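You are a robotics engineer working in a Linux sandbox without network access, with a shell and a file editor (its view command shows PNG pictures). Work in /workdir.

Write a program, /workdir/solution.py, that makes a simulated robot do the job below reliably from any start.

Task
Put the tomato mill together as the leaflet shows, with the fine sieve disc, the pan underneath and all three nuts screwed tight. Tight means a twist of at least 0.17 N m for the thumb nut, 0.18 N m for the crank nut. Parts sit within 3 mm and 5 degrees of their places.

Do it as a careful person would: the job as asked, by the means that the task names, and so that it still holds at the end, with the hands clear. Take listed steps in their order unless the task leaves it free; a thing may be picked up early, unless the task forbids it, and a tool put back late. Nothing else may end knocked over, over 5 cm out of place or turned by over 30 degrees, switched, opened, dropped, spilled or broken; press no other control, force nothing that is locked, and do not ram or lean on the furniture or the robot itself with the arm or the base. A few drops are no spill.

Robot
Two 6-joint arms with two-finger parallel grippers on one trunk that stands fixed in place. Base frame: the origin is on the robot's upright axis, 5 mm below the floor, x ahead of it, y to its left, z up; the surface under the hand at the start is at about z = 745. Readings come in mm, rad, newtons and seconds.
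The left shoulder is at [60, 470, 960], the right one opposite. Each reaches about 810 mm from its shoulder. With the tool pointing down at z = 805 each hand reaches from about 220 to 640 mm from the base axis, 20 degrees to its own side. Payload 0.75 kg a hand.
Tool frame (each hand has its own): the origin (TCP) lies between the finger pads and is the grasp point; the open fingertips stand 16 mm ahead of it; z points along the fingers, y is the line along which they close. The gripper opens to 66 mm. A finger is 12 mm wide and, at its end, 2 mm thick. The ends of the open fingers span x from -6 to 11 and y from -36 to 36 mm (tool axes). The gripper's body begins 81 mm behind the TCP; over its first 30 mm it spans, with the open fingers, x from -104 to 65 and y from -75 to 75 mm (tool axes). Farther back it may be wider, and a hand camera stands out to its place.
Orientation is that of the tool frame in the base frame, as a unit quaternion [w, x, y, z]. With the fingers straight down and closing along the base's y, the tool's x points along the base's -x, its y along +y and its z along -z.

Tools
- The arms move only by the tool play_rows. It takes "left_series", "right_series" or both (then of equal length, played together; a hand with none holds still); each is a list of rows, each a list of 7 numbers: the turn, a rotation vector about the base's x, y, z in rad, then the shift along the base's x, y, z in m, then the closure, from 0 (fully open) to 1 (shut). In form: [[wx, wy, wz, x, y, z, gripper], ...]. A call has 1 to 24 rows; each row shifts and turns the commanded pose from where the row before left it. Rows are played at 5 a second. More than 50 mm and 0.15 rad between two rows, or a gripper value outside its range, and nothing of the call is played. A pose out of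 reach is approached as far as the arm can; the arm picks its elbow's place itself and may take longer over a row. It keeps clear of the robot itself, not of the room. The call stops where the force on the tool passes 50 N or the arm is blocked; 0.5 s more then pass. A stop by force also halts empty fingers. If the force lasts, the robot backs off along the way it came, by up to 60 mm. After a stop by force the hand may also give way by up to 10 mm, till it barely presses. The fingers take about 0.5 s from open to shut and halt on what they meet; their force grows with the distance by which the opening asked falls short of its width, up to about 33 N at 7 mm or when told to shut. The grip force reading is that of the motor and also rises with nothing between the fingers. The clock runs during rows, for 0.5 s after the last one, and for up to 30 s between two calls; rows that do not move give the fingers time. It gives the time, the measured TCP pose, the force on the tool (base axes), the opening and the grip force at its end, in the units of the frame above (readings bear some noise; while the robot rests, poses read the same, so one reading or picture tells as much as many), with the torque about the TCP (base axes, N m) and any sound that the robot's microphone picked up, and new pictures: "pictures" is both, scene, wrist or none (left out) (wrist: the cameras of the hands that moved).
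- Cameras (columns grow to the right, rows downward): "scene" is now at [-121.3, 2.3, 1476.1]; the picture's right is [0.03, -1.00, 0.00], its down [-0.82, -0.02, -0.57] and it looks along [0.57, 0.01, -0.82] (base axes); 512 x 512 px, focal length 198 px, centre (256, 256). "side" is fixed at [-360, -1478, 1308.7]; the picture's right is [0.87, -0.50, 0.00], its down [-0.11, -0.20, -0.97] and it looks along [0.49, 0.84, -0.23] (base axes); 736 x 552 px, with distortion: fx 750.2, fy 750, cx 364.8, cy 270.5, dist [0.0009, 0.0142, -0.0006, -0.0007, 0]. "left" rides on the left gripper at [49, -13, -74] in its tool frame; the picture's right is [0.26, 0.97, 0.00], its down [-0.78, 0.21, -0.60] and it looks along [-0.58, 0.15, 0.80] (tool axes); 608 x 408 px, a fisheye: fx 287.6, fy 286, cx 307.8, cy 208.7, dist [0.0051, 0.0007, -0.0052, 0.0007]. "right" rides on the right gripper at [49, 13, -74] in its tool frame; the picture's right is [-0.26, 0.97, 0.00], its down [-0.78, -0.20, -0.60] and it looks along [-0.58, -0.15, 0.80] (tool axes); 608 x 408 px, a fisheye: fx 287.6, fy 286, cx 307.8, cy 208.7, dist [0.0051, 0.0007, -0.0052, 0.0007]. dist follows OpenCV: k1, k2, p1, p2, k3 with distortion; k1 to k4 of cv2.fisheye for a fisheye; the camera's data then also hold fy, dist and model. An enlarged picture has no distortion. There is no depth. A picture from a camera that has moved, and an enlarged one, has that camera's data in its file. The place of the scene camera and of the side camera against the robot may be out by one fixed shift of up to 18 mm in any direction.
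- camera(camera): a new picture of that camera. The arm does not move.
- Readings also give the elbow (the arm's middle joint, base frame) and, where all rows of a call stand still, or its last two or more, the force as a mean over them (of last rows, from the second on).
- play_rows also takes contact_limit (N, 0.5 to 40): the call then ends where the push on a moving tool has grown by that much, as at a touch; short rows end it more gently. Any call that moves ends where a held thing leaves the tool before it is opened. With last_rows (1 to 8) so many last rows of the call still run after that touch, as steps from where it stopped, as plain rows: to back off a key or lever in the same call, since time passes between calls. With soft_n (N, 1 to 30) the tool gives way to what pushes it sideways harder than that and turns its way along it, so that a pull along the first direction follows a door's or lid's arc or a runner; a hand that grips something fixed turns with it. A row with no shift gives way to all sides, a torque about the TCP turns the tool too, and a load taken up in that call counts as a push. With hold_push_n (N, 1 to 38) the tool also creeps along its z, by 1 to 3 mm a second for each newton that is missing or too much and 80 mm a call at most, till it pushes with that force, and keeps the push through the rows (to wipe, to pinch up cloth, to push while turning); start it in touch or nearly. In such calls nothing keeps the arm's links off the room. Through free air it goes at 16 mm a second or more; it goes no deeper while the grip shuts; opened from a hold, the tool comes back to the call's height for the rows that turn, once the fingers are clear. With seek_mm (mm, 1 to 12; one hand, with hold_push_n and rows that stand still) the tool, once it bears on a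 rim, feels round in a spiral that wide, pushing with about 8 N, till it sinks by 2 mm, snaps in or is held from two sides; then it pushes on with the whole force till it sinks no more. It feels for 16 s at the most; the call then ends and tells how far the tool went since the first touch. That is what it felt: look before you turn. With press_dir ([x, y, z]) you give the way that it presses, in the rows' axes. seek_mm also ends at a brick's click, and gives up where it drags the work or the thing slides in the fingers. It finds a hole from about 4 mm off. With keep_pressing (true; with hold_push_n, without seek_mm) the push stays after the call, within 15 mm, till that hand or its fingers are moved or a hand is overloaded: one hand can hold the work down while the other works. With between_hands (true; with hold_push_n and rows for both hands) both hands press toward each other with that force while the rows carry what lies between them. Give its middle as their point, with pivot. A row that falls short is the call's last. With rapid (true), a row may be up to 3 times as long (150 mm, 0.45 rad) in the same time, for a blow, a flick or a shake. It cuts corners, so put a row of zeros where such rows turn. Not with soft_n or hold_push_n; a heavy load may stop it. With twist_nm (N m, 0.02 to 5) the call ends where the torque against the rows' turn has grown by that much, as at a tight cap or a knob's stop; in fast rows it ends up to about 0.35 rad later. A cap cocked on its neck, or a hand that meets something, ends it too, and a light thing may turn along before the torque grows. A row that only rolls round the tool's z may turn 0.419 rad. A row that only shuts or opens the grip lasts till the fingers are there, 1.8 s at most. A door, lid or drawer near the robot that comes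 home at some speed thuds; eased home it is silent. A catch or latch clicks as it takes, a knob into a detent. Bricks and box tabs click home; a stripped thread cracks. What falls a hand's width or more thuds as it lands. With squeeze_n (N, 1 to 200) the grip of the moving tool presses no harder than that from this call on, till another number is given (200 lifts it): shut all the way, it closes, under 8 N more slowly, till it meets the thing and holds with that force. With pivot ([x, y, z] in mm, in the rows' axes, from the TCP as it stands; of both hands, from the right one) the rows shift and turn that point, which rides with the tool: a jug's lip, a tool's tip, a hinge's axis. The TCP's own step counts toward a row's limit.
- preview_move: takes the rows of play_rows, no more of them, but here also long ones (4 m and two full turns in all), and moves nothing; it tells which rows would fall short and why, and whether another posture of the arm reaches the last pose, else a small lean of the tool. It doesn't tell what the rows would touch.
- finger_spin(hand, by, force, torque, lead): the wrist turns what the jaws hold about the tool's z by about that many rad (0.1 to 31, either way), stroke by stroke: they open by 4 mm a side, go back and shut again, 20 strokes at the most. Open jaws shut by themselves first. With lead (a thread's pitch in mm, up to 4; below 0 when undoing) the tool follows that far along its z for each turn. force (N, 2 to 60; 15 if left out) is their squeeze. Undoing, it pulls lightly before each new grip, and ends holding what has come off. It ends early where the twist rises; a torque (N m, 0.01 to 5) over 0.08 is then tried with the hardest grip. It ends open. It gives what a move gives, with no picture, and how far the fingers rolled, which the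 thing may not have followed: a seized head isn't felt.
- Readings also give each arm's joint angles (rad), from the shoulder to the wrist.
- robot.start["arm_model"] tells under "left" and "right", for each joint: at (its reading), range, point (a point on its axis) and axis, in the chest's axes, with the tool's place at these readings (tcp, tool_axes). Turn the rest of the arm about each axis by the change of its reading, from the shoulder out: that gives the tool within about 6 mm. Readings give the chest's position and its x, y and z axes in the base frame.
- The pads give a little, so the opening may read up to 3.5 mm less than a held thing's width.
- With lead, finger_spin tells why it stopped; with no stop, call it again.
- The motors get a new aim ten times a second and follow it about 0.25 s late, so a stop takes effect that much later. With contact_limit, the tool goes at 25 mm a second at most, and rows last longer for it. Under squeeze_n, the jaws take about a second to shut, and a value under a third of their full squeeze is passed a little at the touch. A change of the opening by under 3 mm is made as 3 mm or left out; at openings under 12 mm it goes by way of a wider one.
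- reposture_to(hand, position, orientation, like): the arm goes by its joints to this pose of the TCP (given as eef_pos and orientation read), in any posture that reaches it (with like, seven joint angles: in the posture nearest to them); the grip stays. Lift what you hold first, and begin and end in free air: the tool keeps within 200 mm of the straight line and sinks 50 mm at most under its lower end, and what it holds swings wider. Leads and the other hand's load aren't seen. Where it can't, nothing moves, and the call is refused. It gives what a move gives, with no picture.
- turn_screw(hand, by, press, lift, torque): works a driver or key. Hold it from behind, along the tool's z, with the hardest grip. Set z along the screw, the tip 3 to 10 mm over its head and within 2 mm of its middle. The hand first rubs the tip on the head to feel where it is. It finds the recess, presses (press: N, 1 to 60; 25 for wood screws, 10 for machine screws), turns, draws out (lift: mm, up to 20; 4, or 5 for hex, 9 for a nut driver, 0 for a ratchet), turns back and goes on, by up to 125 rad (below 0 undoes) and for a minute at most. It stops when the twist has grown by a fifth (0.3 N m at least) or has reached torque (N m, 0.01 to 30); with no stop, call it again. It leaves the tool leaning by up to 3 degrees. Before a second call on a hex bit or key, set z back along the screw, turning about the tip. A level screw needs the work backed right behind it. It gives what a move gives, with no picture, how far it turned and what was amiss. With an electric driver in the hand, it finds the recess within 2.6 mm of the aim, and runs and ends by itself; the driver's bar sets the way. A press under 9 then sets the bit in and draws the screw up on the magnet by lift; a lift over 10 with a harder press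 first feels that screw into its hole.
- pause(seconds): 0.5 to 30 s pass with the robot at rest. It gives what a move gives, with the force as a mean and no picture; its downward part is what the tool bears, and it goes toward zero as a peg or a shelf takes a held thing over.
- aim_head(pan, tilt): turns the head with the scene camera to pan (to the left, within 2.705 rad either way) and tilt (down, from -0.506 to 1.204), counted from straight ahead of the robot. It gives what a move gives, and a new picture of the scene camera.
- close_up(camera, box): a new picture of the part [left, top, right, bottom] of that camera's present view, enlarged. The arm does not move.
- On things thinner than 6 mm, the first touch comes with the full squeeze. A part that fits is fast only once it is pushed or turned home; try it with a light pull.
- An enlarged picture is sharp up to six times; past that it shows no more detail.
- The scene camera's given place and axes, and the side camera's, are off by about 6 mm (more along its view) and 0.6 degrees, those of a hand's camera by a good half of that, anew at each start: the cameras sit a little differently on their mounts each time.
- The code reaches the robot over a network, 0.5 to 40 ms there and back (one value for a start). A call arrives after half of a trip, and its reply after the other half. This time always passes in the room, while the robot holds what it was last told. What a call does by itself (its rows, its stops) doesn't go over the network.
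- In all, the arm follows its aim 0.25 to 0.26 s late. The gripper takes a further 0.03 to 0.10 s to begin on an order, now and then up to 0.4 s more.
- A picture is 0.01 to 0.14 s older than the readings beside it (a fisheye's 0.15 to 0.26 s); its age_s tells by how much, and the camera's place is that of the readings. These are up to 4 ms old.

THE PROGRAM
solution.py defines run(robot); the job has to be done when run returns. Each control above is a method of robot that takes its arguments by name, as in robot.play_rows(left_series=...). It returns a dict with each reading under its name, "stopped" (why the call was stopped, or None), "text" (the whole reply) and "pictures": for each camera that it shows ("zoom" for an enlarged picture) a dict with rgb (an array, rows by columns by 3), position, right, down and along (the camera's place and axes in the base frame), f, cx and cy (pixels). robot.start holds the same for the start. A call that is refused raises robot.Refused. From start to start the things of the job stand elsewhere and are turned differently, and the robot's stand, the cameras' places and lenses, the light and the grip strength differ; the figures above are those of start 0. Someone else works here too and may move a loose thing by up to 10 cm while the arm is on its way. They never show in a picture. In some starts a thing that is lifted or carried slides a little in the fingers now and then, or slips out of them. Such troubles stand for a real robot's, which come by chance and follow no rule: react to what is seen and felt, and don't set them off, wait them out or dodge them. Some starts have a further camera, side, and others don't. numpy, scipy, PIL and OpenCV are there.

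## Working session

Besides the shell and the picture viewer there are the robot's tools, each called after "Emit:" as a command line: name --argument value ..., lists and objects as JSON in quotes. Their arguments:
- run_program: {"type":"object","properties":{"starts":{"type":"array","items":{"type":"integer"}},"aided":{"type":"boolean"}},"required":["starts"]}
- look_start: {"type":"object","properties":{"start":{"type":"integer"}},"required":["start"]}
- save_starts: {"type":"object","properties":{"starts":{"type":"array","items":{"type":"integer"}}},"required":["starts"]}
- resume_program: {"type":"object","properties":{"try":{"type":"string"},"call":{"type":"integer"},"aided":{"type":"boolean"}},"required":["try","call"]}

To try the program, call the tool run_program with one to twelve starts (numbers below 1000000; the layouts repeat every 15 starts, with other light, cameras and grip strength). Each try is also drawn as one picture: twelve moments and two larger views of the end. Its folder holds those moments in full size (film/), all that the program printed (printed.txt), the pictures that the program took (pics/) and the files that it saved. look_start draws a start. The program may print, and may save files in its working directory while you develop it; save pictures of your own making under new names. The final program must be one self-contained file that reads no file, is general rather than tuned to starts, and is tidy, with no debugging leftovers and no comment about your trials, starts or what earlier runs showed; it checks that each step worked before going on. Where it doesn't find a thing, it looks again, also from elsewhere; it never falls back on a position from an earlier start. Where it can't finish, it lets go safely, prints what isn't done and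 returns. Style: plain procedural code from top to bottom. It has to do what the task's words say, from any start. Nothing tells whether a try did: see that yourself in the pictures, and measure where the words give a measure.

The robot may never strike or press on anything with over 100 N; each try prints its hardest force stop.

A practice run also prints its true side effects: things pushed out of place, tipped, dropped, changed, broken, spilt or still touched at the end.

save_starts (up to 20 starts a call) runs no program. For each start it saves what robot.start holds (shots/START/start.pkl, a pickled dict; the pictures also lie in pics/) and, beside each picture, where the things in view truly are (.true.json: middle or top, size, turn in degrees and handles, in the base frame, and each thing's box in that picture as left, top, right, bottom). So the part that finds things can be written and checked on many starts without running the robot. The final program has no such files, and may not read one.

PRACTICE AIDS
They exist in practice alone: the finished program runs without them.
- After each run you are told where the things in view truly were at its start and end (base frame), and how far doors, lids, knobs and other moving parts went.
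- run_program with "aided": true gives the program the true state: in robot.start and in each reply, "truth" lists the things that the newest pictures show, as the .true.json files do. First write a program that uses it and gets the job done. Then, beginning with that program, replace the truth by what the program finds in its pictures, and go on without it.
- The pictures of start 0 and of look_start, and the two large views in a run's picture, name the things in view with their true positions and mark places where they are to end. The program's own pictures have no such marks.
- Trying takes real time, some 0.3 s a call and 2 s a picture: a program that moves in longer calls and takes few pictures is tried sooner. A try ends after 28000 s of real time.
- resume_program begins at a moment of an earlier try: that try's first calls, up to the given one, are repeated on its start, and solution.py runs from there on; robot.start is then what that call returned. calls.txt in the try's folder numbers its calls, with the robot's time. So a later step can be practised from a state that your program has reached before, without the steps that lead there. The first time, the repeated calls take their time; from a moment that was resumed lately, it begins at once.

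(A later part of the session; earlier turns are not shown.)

Emit:
run_program --starts '[20,21,22,23,24,25,26,27,28,29,30,31]'

```text
start 20: the program ran to its end; ended at 1736 s after 1416 calls; force stops 0; side effects: none; picture: runs/037_start20/film.png
truly, at the start (base frame, mm): mill frame middle [523.0, -68.0, 823.0], turned -98.0 degrees; catch pan middle [605.0, 281.0, 770.0], turned -99.0 degrees; fine sieve disc middle [496.0, 143.0, 756.0], turned -99.0 degrees; paddle rotor middle [564.0, -278.0, 804.0], turned -101.0 degrees; coil spring middle [563.0, -418.0, 765.0], turned -101.0 degrees; cross bar middle [452.0, -312.0, 761.0], turned -101.0 degrees; crank middle [521.0, -370.0, 767.0], turned -101.0 degrees; thumb nut middle [403.0, -227.0, 754.0], turned -101.0 degrees; thumb nut middle [390.0, -295.0, 754.0], turned -101.0 degrees; crank nut middle [376.0, -368.0, 756.0], turned -101.0 degrees; crank board middle [486.0, -318.0, 751.0], turned -101.0 degrees
truly, at the end (base frame, mm): mill frame middle [287.0, -45.0, 823.0], turned 178.0 degrees; catch pan middle [288.0, -6.0, 769.0], turned 178.0 degrees; fine sieve disc middle [287.0, -45.0, 825.0], turned -126.0 degrees; paddle rotor middle [287.0, -45.0, 873.0], turned 171.0 degrees; coil spring middle [287.0, -44.0, 872.0], turned -178.0 degrees; cross bar middle [287.0, -45.0, 894.0], turned 178.0 degrees; crank middle [290.0, -15.0, 922.0], turned 174.0 degrees; thumb nut middle [378.0, -48.0, 905.0], turned -20.0 degrees; thumb nut middle [196.0, -42.0, 905.0], turned -1.0 degrees; crank nut middle [287.0, -45.0, 923.0], turned 31.0 degrees; checked towel middle [416.0, -657.0, 759.0], its own corners [[389.0, -645.0, 738.0], [517.0, -616.0, 738.0], [514.0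, -706.0, 738.0], [260.0, -735.0, 738.0]], 23% lying open; crank board middle [484.0, -319.0, 751.0], turned -101.0 degrees
Trying again, as the pan does not sit in its place.
Trying again, as the thumb nut does not come tight.
TIGHT [0.29, 0.3, 0.4] 0.02
TIGHT [0.29, 0.3, 0.32] 0.08
TIGHT [0.31, 0.33, 0.34] 0.1
real 2909 cpu 147

start 21: the program ran to its end; ended at 1678 s after 1338 calls; force stops 0; side effects: none; picture: runs/037_start21/film.png
truly, at the start (base frame, mm): mill frame middle [572.0, 64.0, 821.0], turned -85.0 degrees; catch pan middle [559.0, 423.0, 770.0], turned -86.0 degrees; fine sieve disc middle [487.0, 265.0, 757.0], turned -86.0 degrees; paddle rotor middle [624.0, -128.0, 802.0], turned -78.0 degrees; coil spring middle [674.0, -254.0, 764.0], turned -78.0 degrees; cross bar middle [536.0, -199.0, 761.0], turned -78.0 degrees; crank middle [619.0, -226.0, 767.0], turned -78.0 degrees; thumb nut middle [461.0, -141.0, 754.0], turned -78.0 degrees; thumb nut middle [475.0, -207.0, 754.0], turned -78.0 degrees; crank nut middle [489.0, -277.0, 756.0], turned -78.0 degrees; crank board middle [569.0, -192.0, 751.0], turned -78.0 degrees; pan board middle [550.0, 346.0, 743.0], turned -86.0 degrees
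truly, at the end (base frame, mm): mill frame middle [286.0, -62.0, 821.0], turned 177.0 degrees; catch pan middle [287.0, -22.0, 769.0], turned 177.0 degrees; fine sieve disc middle [285.0, -62.0, 822.0], turned -129.0 degrees; paddle rotor middle [285.0, -62.0, 868.0], turned 167.0 degrees; coil spring middle [284.0, -62.0, 867.0], turned 160.0 degrees; cross bar middle [286.0, -62.0, 888.0], turned 177.0 degrees; crank middle [289.0, -33.0, 916.0], turned 171.0 degrees; thumb nut middle [198.0, -58.0, 899.0], turned -53.0 degrees; thumb nut middle [373.0, -66.0, 899.0], turned -60.0 degrees; crank nut middle [285.0, -62.0, 916.0], turned -34.0 degrees; checked towel middle [579.0, -533.0, 760.0], its own corners [[550.0, -528.0, 739.0], [668.0, -471.0, 739.0], [685.0, -560.0, 739.0], [443.0, -644.0, 739.0]], 23% lying open; pan board middle [550.0, 346.0, 743.0], turned -86.0 degrees
Trying again, as the pan is not where it was expected.
TIGHT [0.24, 0.25, 0.27] 0.51
TIGHT [0.1, 0.33, 0.34] 0.02
TIGHT [0.27, 0.3, 0.32] 0.33
TIGHT [0.27, 0.28, 0.29] 0.5
real 3011 cpu 161

start 22: the program ran to its end; ended at 1344 s after 1024 calls; force stops 0; side effects: none; picture: runs/037_start22/film.png
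truly, at the start (base frame, mm): mill frame middle [491.0, 132.0, 821.0], turned -80.0 degrees; catch pan middle [462.0, 503.0, 770.0], turned -77.0 degrees; fine sieve disc middle [414.0, 330.0, 757.0], turned -77.0 degrees; paddle rotor middle [634.0, -30.0, 802.0], turned -77.0 degrees; coil spring middle [685.0, -154.0, 765.0], turned -77.0 degrees; cross bar middle [548.0, -102.0, 761.0], turned -77.0 degrees; crank middle [631.0, -127.0, 767.0], turned -77.0 degrees; thumb nut middle [473.0, -46.0, 755.0], turned -77.0 degrees; thumb nut middle [487.0, -111.0, 755.0], turned -77.0 degrees; crank nut middle [503.0, -180.0, 756.0], turned -77.0 degrees; crank board middle [580.0, -95.0, 752.0], turned -77.0 degrees; pan board middle [465.0, 422.0, 743.0], turned -77.0 degrees
truly, at the end (base frame, mm): mill frame middle [291.0, -48.0, 821.0], turned 177.0 degrees; catch pan middle [292.0, -11.0, 769.0], turned 178.0 degrees; fine sieve disc middle [292.0, -47.0, 822.0], turned -126.0 degrees; paddle rotor middle [292.0, -47.0, 868.0], turned -65.0 degrees; coil spring middle [292.0, -47.0, 867.0], turned -63.0 degrees; cross bar middle [291.0, -48.0, 888.0], turned 177.0 degrees; crank middle [271.0, -75.0, 848.0], turned 171.0 degrees; thumb nut middle [205.0, -44.0, 898.0], turned -4.0 degrees; thumb nut middle [378.0, -53.0, 898.0], turned -45.0 degrees; crank nut middle [501.0, -182.0, 756.0], turned -77.0 degrees; pan board middle [465.0, 422.0, 743.0], turned -77.0 degrees; coarse sieve disc middle [552.0, 361.0, 759.0], turned -77.0 degrees; checked towel middle [626.0, -442.0, 761.0], its own corners [[596.0, -441.0, 740.0], [705.0, -367.0, 740.0], [735.0, -453.0, 740.0], [508.0, -572.0, 740.0]], 23% lying open
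TIGHT [0.27, 0.3, 0.31] 0.13
TIGHT [0.28, 0.32, 0.33] 0.13
Trying again, as the crank does not sit in the fingers as it should.
Trying again, as the right arm cannot reach there.
Trying again, as the right arm cannot reach there.
Trying again, as the right arm cannot reach there.
Trying again, as the right arm cannot reach there.
Trying again, as the right arm cannot reach there.
Giving up, as a step failed again and again. Not done: crank, knob to the front, crank nut.
real 2191 cpu 161

start 23: the program ran to its end; ended at 1595 s after 1279 calls; force stops 0; side effects: none; picture: runs/037_start23/film.png
truly, at the start (base frame, mm): mill frame middle [509.0, -12.0, 819.0], turned -96.0 degrees; catch pan middle [573.0, 339.0, 768.0], turned -92.0 degrees; fine sieve disc middle [488.0, 203.0, 754.0], turned -92.0 degrees; paddle rotor middle [602.0, -211.0, 800.0], turned -93.0 degrees; coil spring middle [618.0, -348.0, 761.0], turned -93.0 degrees; cross bar middle [496.0, -258.0, 758.0], turned -93.0 degrees; crank middle [571.0, -307.0, 764.0], turned -93.0 degrees; thumb nut middle [438.0, -182.0, 751.0], turned -93.0 degrees; thumb nut middle [434.0, -250.0, 751.0], turned -93.0 degrees; crank nut middle [429.0, -323.0, 752.0], turned -93.0 degrees; crank board middle [530.0, -260.0, 748.0], turned -93.0 degrees; pan board middle [557.0, 270.0, 740.0], turned -92.0 degrees; coarse sieve disc middle [622.0, 198.0, 756.0], turned -92.0 degrees; checked towel middle [491.0, -607.0, 757.0], its own corners [[463.0, -598.0, 735.0], [587.0, -555.0, 735.0], [594.0, -645.0, 735.0], [345.0, -702.0, 736.0]], 23% lying open
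truly, at the end (base frame, mm): mill frame middle [289.0, -59.0, 819.0], turned -179.0 degrees; catch pan middle [287.0, -21.0, 766.0], turned -179.0 degrees; fine sieve disc middle [289.0, -59.0, 821.0], turned -132.0 degrees; paddle rotor middle [289.0, -59.0, 868.0], turned 176.0 degrees; coil spring middle [289.0, -59.0, 866.0], turned -170.0 degrees; cross bar middle [289.0, -58.0, 888.0], turned -179.0 degrees; crank middle [290.0, -29.0, 916.0], turned 178.0 degrees; thumb nut middle [200.0, -61.0, 899.0], turned -131.0 degrees; thumb nut middle [379.0, -56.0, 899.0], turned -149.0 degrees; crank nut middle [289.0, -58.0, 917.0], turned -119.0 degrees; checked towel middle [491.0, -607.0, 757.0], its own corners [[463.0, -598.0, 735.0], [587.0, -555.0, 735.0], [594.0, -645.0, 735.0], [345.0, -702.0, 736.0]], 23% lying open
Trying again, as the pan does not sit in its place.
Trying again, as the disc is not where it was expected.
TIGHT [0.29, 0.3, 0.32] 0.22
TIGHT [0.3, 0.3, 0.33] 0.24
TIGHT [0.31, 0.32, 0.34] 0.34
real 2974 cpu 145

start 24: the program ran to its end; ended at 1499 s after 1179 calls; force stops 0; side effects: none; picture: runs/037_start24/film.png
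truly, at the start (base frame, mm): mill frame middle [526.0, 62.0, 822.0], turned -93.0 degrees; catch pan middle [550.0, 414.0, 770.0], turned -88.0 degrees; fine sieve disc middle [468.0, 259.0, 757.0], turned -88.0 degrees; paddle rotor middle [609.0, -138.0, 803.0], turned -88.0 degrees; coil spring middle [636.0, -272.0, 765.0], turned -88.0 degrees; cross bar middle [509.0, -193.0, 761.0], turned -88.0 degrees; crank middle [587.0, -234.0, 767.0], turned -88.0 degrees; thumb nut middle [445.0, -123.0, 755.0], turned -88.0 degrees; thumb nut middle [447.0, -190.0, 755.0], turned -88.0 degrees; crank nut middle [449.0, -262.0, 756.0], turned -88.0 degrees; pan board middle [537.0, 337.0, 743.0], turned -88.0 degrees; crank board middle [543.0, -192.0, 752.0], turned -88.0 degrees; coarse sieve disc middle [614.0, 264.0, 759.0], turned -88.0 degrees
truly, at the end (base frame, mm): mill frame middle [286.0, -38.0, 822.0], turned -178.0 degrees; catch pan middle [283.0, -1.0, 769.0], turned -178.0 degrees; fine sieve disc middle [286.0, -40.0, 823.0], turned -136.0 degrees; paddle rotor middle [287.0, -38.0, 870.0], turned 178.0 degrees; coil spring middle [287.0, -38.0, 869.0], turned -173.0 degrees; cross bar middle [287.0, -38.0, 890.0], turned -178.0 degrees; crank middle [288.0, -7.0, 917.0], turned 180.0 degrees; thumb nut middle [198.0, -42.0, 901.0], turned -45.0 degrees; thumb nut middle [375.0, -35.0, 901.0], turned -62.0 degrees; crank nut middle [288.0, -36.0, 919.0], turned -23.0 degrees; checked towel middle [535.0, -542.0, 760.0], its own corners [[506.0, -536.0, 739.0], [627.0, -483.0, 739.0], [640.0, -573.0, 739.0], [396.0, -648.0, 739.0]], 23% lying open; pan board middle [537.0, 337.0, 743.0], turned -88.0 degrees
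TIGHT [0.31, 0.31, 0.31] 0.33
TIGHT [0.27, 0.31, 0.32] 0.1
TIGHT [0.07, 0.08, 0.19] 0.52
TIGHT [0.33, 0.34, 0.34] 0.06
real 2731 cpu 117

start 25: the program ran to its end; ended at 1572 s after 1244 calls; force stops 0; side effects: none; picture: runs/037_start25/film.png
truly, at the start (base frame, mm): mill frame middle [547.0, 6.0, 824.0], turned -88.0 degrees; catch pan middle [589.0, 349.0, 772.0], turned -92.0 degrees; fine sieve disc middle [504.0, 203.0, 759.0], turned -92.0 degrees; paddle rotor middle [639.0, -221.0, 805.0], turned -93.0 degrees; coil spring middle [657.0, -356.0, 767.0], turned -93.0 degrees; cross bar middle [537.0, -269.0, 763.0], turned -93.0 degrees; crank middle [611.0, -315.0, 769.0], turned -93.0 degrees; thumb nut middle [478.0, -194.0, 757.0], turned -93.0 degrees; thumb nut middle [475.0, -261.0, 757.0], turned -93.0 degrees; crank nut middle [471.0, -332.0, 758.0], turned -93.0 degrees; crank board middle [570.0, -270.0, 754.0], turned -93.0 degrees; pan board middle [572.0, 275.0, 745.0], turned -92.0 degrees; coarse sieve disc middle [638.0, 199.0, 761.0], turned -92.0 degrees
truly, at the end (base frame, mm): mill frame middle [294.0, -43.0, 824.0], turned 178.0 degrees; catch pan middle [294.0, -5.0, 771.0], turned 178.0 degrees; fine sieve disc middle [293.0, -44.0, 825.0], turned -131.0 degrees; paddle rotor middle [292.0, -43.0, 872.0], turned 174.0 degrees; coil spring middle [292.0, -43.0, 870.0], turned 168.0 degrees; cross bar middle [293.0, -43.0, 891.0], turned 178.0 degrees; crank middle [295.0, -13.0, 919.0], turned 176.0 degrees; thumb nut middle [206.0, -41.0, 902.0], turned 180.0 degrees; thumb nut middle [382.0, -46.0, 902.0], turned 157.0 degrees; crank nut middle [293.0, -42.0, 920.0], turned -159.0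 degrees; checked towel middle [510.0, -602.0, 763.0], its own corners [[482.0, -594.0, 741.0], [606.0, -550.0, 741.0], [613.0, -640.0, 741.0], [364.0, -698.0, 742.0]], 23% lying open
TIGHT [0.28, 0.32, 0.37] 0.16
TIGHT [0.3, 0.3, 0.31] 0.18
TIGHT [0.1, 0.11, 0.11] 0.5
TIGHT [0.3, 0.33, 0.33] 0.18
real 2736 cpu 132

start 26: the program ran to its end; ended at 1611 s after 1245 calls; force stops 0; side effects: none; picture: runs/037_start26/film.png
truly, at the start (base frame, mm): mill frame middle [589.0, -2.0, 825.0], turned -93.0 degrees; catch pan middle [594.0, 345.0, 774.0], turned -92.0 degrees; fine sieve disc middle [508.0, 196.0, 761.0], turned -92.0 degrees; paddle rotor middle [580.0, -213.0, 806.0], turned -97.0 degrees; coil spring middle [589.0, -348.0, 768.0], turned -97.0 degrees; cross bar middle [474.0, -253.0, 765.0], turned -97.0 degrees; crank middle [545.0, -305.0, 771.0], turned -97.0 degrees; thumb nut middle [421.0, -175.0, 758.0], turned -97.0 degrees; thumb nut middle [413.0, -242.0, 758.0], turned -97.0 degrees; crank nut middle [405.0, -313.0, 760.0], turned -97.0 degrees; pan board middle [577.0, 269.0, 747.0], turned -92.0 degrees; coarse sieve disc middle [641.0, 190.0, 763.0], turned -92.0 degrees; crank board middle [508.0, -257.0, 755.0], turned -97.0 degrees
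truly, at the end (base frame, mm): mill frame middle [292.0, -33.0, 825.0], turned 174.0 degrees; catch pan middle [294.0, 3.0, 773.0], turned 174.0 degrees; fine sieve disc middle [291.0, -35.0, 826.0], turned -128.0 degrees; paddle rotor middle [292.0, -34.0, 873.0], turned 168.0 degrees; coil spring middle [292.0, -34.0, 871.0], turned 178.0 degrees; cross bar middle [291.0, -33.0, 893.0], turned 174.0 degrees; crank middle [296.0, -4.0, 920.0], turned 171.0 degrees; thumb nut middle [204.0, -24.0, 903.0], turned 95.0 degrees; thumb nut middle [379.0, -43.0, 903.0], turned 139.0 degrees; crank nut middle [292.0, -33.0, 921.0], turned 159.0 degrees; checked towel middle [510.0, -608.0, 764.0], its own corners [[482.0, -599.0, 743.0], [606.0, -556.0, 743.0], [612.0, -646.0, 743.0], [363.0, -703.0, 743.0]], 23% lying open; crank board middle [508.0, -257.0, 755.0], turned -96.0 degrees
Trying again, as the right arm stopped: stopped in row 15 (right hand): the arm was blocked; the commanded pose is now the measured one.
Trying again, as the pan does not sit in its place.
TIGHT [0.29, 0.3, 0.32] 0.1
Trying again, as the right arm stopped: stopped in row 5 (right hand): the held thing left the tool; the commanded pose is now the measured one.
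TIGHT [0.27, 0.3, 0.31] 0.09
TIGHT [0.08, 0.08, 0.08] 0.51
TIGHT [0.29, 0.31, 0.32] 0.13
real 2790 cpu 152

start 27: the program ran to its end; ended at 1347 s after 1011 calls; force stops 0; side effects: none; picture: runs/037_start27/film.png
truly, at the start (base frame, mm): mill frame middle [637.0, 63.0, 833.0], turned -92.0 degrees; catch pan middle [625.0, 417.0, 780.0], turned -94.0 degrees; fine sieve disc middle [526.0, 277.0, 767.0], turned -94.0 degrees; paddle rotor middle [614.0, -142.0, 814.0], turned -92.0 degrees; coil spring middle [634.0, -280.0, 775.0], turned -92.0 degrees; cross bar middle [509.0, -192.0, 771.0], turned -92.0 degrees; crank middle [586.0, -239.0, 777.0], turned -92.0 degrees; thumb nut middle [448.0, -116.0, 764.0], turned -92.0 degrees; thumb nut middle [446.0, -185.0, 764.0], turned -92.0 degrees; crank nut middle [443.0, -258.0, 766.0], turned -92.0 degrees; crank board middle [544.0, -193.0, 762.0], turned -92.0 degrees
truly, at the end (base frame, mm): mill frame middle [287.0, -45.0, 833.0], turned 178.0 degrees; catch pan middle [290.0, -7.0, 779.0], turned 178.0 degrees; fine sieve disc middle [287.0, -46.0, 835.0], turned -138.0 degrees; paddle rotor middle [287.0, -45.0, 882.0], turned 173.0 degrees; coil spring middle [287.0, -46.0, 881.0], turned -179.0 degrees; cross bar middle [287.0, -44.0, 903.0], turned 178.0 degrees; crank middle [290.0, -15.0, 931.0], turned 174.0 degrees; thumb nut middle [197.0, -42.0, 914.0], turned -43.0 degrees; thumb nut middle [377.0, -48.0, 914.0], turned -62.0 degrees; crank nut middle [287.0, -45.0, 932.0], turned -35.0 degrees; checked towel middle [507.0, -529.0, 770.0], its own corners [[479.0, -520.0, 749.0], [605.0, -481.0, 749.0], [608.0, -571.0, 749.0], [357.0, -619.0,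 749.0]], 23% lying open
TIGHT [0.24, 0.3, 0.32] 0.03
TIGHT [0.29, 0.35, 0.41] 0.02
TIGHT [0.29, 0.32, 0.33] 0.07
real 2242 cpu 118

start 28: the program ran to its end; ended at 1694 s after 1329 calls; force stops 0; side effects: none; picture: runs/037_start28/film.png
truly, at the start (base frame, mm): mill frame middle [616.0, 108.0, 831.0], turned -89.0 degrees; catch pan middle [599.0, 460.0, 779.0], turned -92.0 degrees; fine sieve disc middle [508.0, 317.0, 766.0], turned -92.0 degrees; paddle rotor middle [607.0, -99.0, 812.0], turned -86.0 degrees; coil spring middle [640.0, -234.0, 773.0], turned -86.0 degrees; cross bar middle [508.0, -160.0, 770.0], turned -86.0 degrees; crank middle [588.0, -198.0, 776.0], turned -86.0 degrees; thumb nut middle [440.0, -91.0, 763.0], turned -86.0 degrees; thumb nut middle [444.0, -159.0, 763.0], turned -86.0 degrees; crank nut middle [449.0, -232.0, 765.0], turned -86.0 degrees; crank board middle [542.0, -157.0, 760.0], turned -86.0 degrees; checked towel middle [520.0, -490.0, 769.0], its own corners [[492.0, -481.0, 748.0], [615.0, -437.0, 748.0], [623.0, -527.0, 748.0], [374.0, -586.0, 748.0]], 23% lying open; pan board middle [582.0, 388.0, 752.0], turned -92.0 degrees; coarse sieve disc middle [653.0, 312.0, 767.0], turned -92.0 degrees
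truly, at the end (base frame, mm): mill frame middle [296.0, -38.0, 831.0], turned 172.0 degrees; catch pan middle [301.0, -1.0, 778.0], turned 173.0 degrees; fine sieve disc middle [295.0, -38.0, 833.0], turned -137.0 degrees; paddle rotor middle [296.0, -37.0, 880.0], turned 167.0 degrees; coil spring middle [296.0, -37.0, 879.0], turned 179.0 degrees; cross bar middle [297.0, -37.0, 901.0], turned 172.0 degrees; crank middle [301.0, -6.0, 928.0], turned 171.0 degrees; thumb nut middle [207.0, -25.0, 911.0], turned 52.0 degrees; thumb nut middle [384.0, -51.0, 911.0], turned 169.0 degrees; crank nut middle [297.0, -36.0, 930.0], turned -149.0 degrees; checked towel middle [520.0, -490.0, 769.0], its own corners [[492.0, -481.0, 748.0], [615.0, -437.0, 748.0], [623.0, -527.0, 748.0], [374.0, -586.0, 748.0]], 23% lying open; pan board middle [582.0, 388.0, 752.0], turned -92.0 degrees
TIGHT [0.31, 0.33, 0.36] 0.38
TIGHT [0.3, 0.34, 0.34] 0.48
TIGHT [0.13, 0.14, 0.15] 0.51
TIGHT [0.23, 0.29, 0.39] 0.02
real 2986 cpu 142

start 29: the program ran to its end; ended at 1424 s after 1108 calls; force stops 0; side effects: none; picture: runs/037_start29/film.png
truly, at the start (base frame, mm): mill frame middle [527.0, 67.0, 817.0], turned -95.0 degrees; catch pan middle [566.0, 418.0, 767.0], turned -87.0 degrees; fine sieve disc middle [491.0, 269.0, 754.0], turned -87.0 degrees; paddle rotor middle [644.0, -141.0, 798.0], turned -88.0 degrees; coil spring middle [671.0, -272.0, 761.0], turned -88.0 degrees; cross bar middle [546.0, -196.0, 758.0], turned -88.0 degrees; crank middle [622.0, -236.0, 764.0], turned -88.0 degrees; thumb nut middle [483.0, -127.0, 751.0], turned -88.0 degrees; thumb nut middle [485.0, -193.0, 751.0], turned -88.0 degrees; crank nut middle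 [487.0, -263.0, 753.0], turned -88.0 degrees; crank board middle [579.0, -195.0, 749.0], turned -88.0 degrees; pan board middle [555.0, 345.0, 740.0], turned -87.0 degrees; checked towel middle [573.0, -535.0, 757.0], its own corners [[544.0, -529.0, 736.0], [663.0, -474.0, 736.0], [679.0, -563.0, 736.0], [436.0, -644.0, 736.0]], 23% lying open; coarse sieve disc middle [630.0, 276.0, 756.0], turned -87.0 degrees
truly, at the end (base frame, mm): mill frame middle [287.0, -64.0, 817.0], turned 168.0 degrees; catch pan middle [295.0, -26.0, 766.0], turned 168.0 degrees; fine sieve disc middle [286.0, -65.0, 819.0], turned -136.0 degrees; paddle rotor middle [286.0, -64.0, 864.0], turned 161.0 degrees; coil spring middle [286.0, -64.0, 863.0], turned 172.0 degrees; cross bar middle [287.0, -63.0, 884.0], turned 168.0 degrees; crank middle [294.0, -36.0, 911.0], turned 164.0 degrees; thumb nut middle [203.0, -46.0, 894.0], turned -110.0 degrees; thumb nut middle [372.0, -82.0, 894.0], turned -120.0 degrees; crank nut middle [286.0, -63.0, 912.0], turned -75.0 degrees; checked towel middle [573.0, -535.0, 757.0], its own corners [[544.0, -529.0, 736.0], [663.0, -474.0, 736.0], [679.0, -563.0, 736.0], [436.0, -644.0, 736.0]], 23% lying open; pan board middle [555.0, 345.0, 740.0], turned -87.0 degrees
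TIGHT [0.3, 0.3, 0.34] 0.11
Trying again, as the thumb nut is not where it was expected.
TIGHT [0.26, 0.3, 0.3] 0.08
TIGHT [0.27, 0.33, 0.35] 0.11
real 2374 cpu 122

start 30: the program ran to its end; ended at 1692 s after 1353 calls; force stops 0; side effects: none; picture: runs/037_start30/film.png
truly, at the start (base frame, mm): mill frame middle [499.0, 21.0, 828.0], turned -89.0 degrees; catch pan middle [554.0, 367.0, 778.0], turned -89.0 degrees; fine sieve disc middle [475.0, 216.0, 765.0], turned -89.0 degrees; paddle rotor middle [616.0, -200.0, 809.0], turned -99.0 degrees; coil spring middle [619.0, -335.0, 771.0], turned -99.0 degrees; cross bar middle [510.0, -236.0, 768.0], turned -99.0 degrees; crank middle [578.0, -290.0, 774.0], turned -99.0 degrees; thumb nut middle [460.0, -156.0, 761.0], turned -99.0 degrees; thumb nut middle [449.0, -222.0, 761.0], turned -99.0 degrees; crank nut middle [438.0, -292.0, 763.0], turned -99.0 degrees; crank board middle [542.0, -241.0, 758.0], turned -99.0 degrees; pan board middle [541.0, 292.0, 750.0], turned -89.0 degrees; coarse sieve disc middle [610.0, 218.0, 766.0], turned -89.0 degrees; checked towel middle [517.0, -588.0, 767.0], its own corners [[489.0, -580.0, 746.0], [610.0, -531.0, 746.0], [622.0, -620.0, 746.0], [375.0, -690.0, 746.0]], 23% lying open
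truly, at the end (base frame, mm): mill frame middle [285.0, -55.0, 828.0], turned 176.0 degrees; catch pan middle [288.0, -19.0, 776.0], turned 175.0 degrees; fine sieve disc middle [285.0, -56.0, 829.0], turned -126.0 degrees; paddle rotor middle [286.0, -56.0, 875.0], turned 170.0 degrees; coil spring middle [286.0, -55.0, 874.0], turned 179.0 degrees; cross bar middle [286.0, -55.0, 895.0], turned 176.0 degrees; crank middle [288.0, -27.0, 923.0], turned 175.0 degrees; thumb nut middle [373.0, -61.0, 906.0], turned 157.0 degrees; thumb nut middle [198.0, -50.0, 906.0], turned 174.0 degrees; crank nut middle [286.0, -55.0, 923.0], turned -155.0 degrees; checked towel middle [517.0, -588.0, 767.0], its own corners [[489.0, -580.0, 746.0], [610.0, -531.0, 746.0], [622.0, -620.0, 746.0], [375.0, -690.0, 746.0]], 23% lying open; pan board middle [541.0, 292.0, 750.0], turned -89.0 degrees
Trying again, as the pan does not sit in its place.
Trying again, as the pan does not sit in its place.
Trying again, as the pan does not sit in its place.
TIGHT [0.27, 0.32, 0.32] 0.2
TIGHT [0.3, 0.3, 0.34] 0.18
TIGHT [0.11, 0.12, 0.13] 0.51
TIGHT [0.3, 0.32, 0.34] 0.1
real 3028 cpu 145

start 31: the program ran to its end; ended at 1445 s after 767 calls; force stops 0; side effects: none; picture: runs/037_start31/film.png
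truly, at the start (base frame, mm): mill frame middle [609.0, 85.0, 830.0], turned -84.0 degrees; catch pan middle [565.0, 436.0, 778.0], turned -86.0 degrees; fine sieve disc middle [487.0, 281.0, 765.0], turned -86.0 degrees; paddle rotor middle [621.0, -135.0, 811.0], turned -95.0 degrees; coil spring middle [633.0, -271.0, 773.0], turned -95.0 degrees; cross bar middle [516.0, -178.0, 770.0], turned -95.0 degrees; crank middle [588.0, -228.0, 775.0], turned -95.0 degrees; thumb nut middle [461.0, -101.0, 763.0], turned -95.0 degrees; thumb nut middle [455.0, -168.0, 763.0], turned -95.0 degrees; crank nut middle [448.0, -240.0, 764.0], turned -95.0 degrees; crank board middle [550.0, -182.0, 760.0], turned -95.0 degrees
truly, at the end (base frame, mm): mill frame middle [307.0, -45.0, 830.0], turned 175.0 degrees; catch pan middle [565.0, 436.0, 778.0], turned -86.0 degrees; fine sieve disc middle [487.0, 281.0, 765.0], turned -86.0 degrees; paddle rotor middle [621.0, -135.0, 811.0], turned -95.0 degrees; coil spring middle [633.0, -271.0, 773.0], turned -95.0 degrees; cross bar middle [516.0, -178.0, 770.0], turned -95.0 degrees; crank middle [588.0, -228.0, 775.0], turned -95.0 degrees; thumb nut middle [461.0, -101.0, 763.0], turned -95.0 degrees; thumb nut middle [455.0, -168.0, 763.0], turned -95.0 degrees; crank nut middle [448.0, -240.0, 764.0], turned -95.0 degrees; checked towel middle [578.0, -519.0, 769.0], its own corners [[549.0, -513.0, 747.0], [668.0, -457.0, 747.0], [684.0, -547.0, 747.0], [442.0, -629.0, 748.0]], 23% lying open; pan board middle [554.0, 360.0, 751.0], turned -86.0 degrees
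Trying again, as the right arm stopped: stopped in row 16 (right hand): the held thing left the tool; the commanded pose is now the measured one.
Trying again, as the mill could not be brought within reach.
Trying again, as the mill could not be brought within reach.
Trying again, as the mill could not be brought within reach.
Trying again, as the mill could not be brought within reach.
Trying again, as the mill could not be brought within reach.
Giving up, as a step failed again and again. Not done: mill within reach, pan, fine sieve disc, rotor, spring, cross bar, first thumb nut, second thumb nut, crank, knob to the front, crank nut.
real 1608 cpu 271
```

```bash
cd /workdir && ls runs | tail -15 && wc -l src/*.py
```

```text
034_start12
035_start12
036_start12
037_start20
037_start21
037_start22
037_start23
037_start24
037_start25
037_start26
037_start27
037_start28
037_start29
037_start30
037_start31
  311 src/10_arm.py
  195 src/20_camera.py
   78 src/30_shapes.py
   32 src/31_parts.py
  243 src/40_see.py
  129 src/50_find.py
  438 src/60_handle.py
  240 src/70_steps.py
   58 src/80_run.py
 1724 total
```

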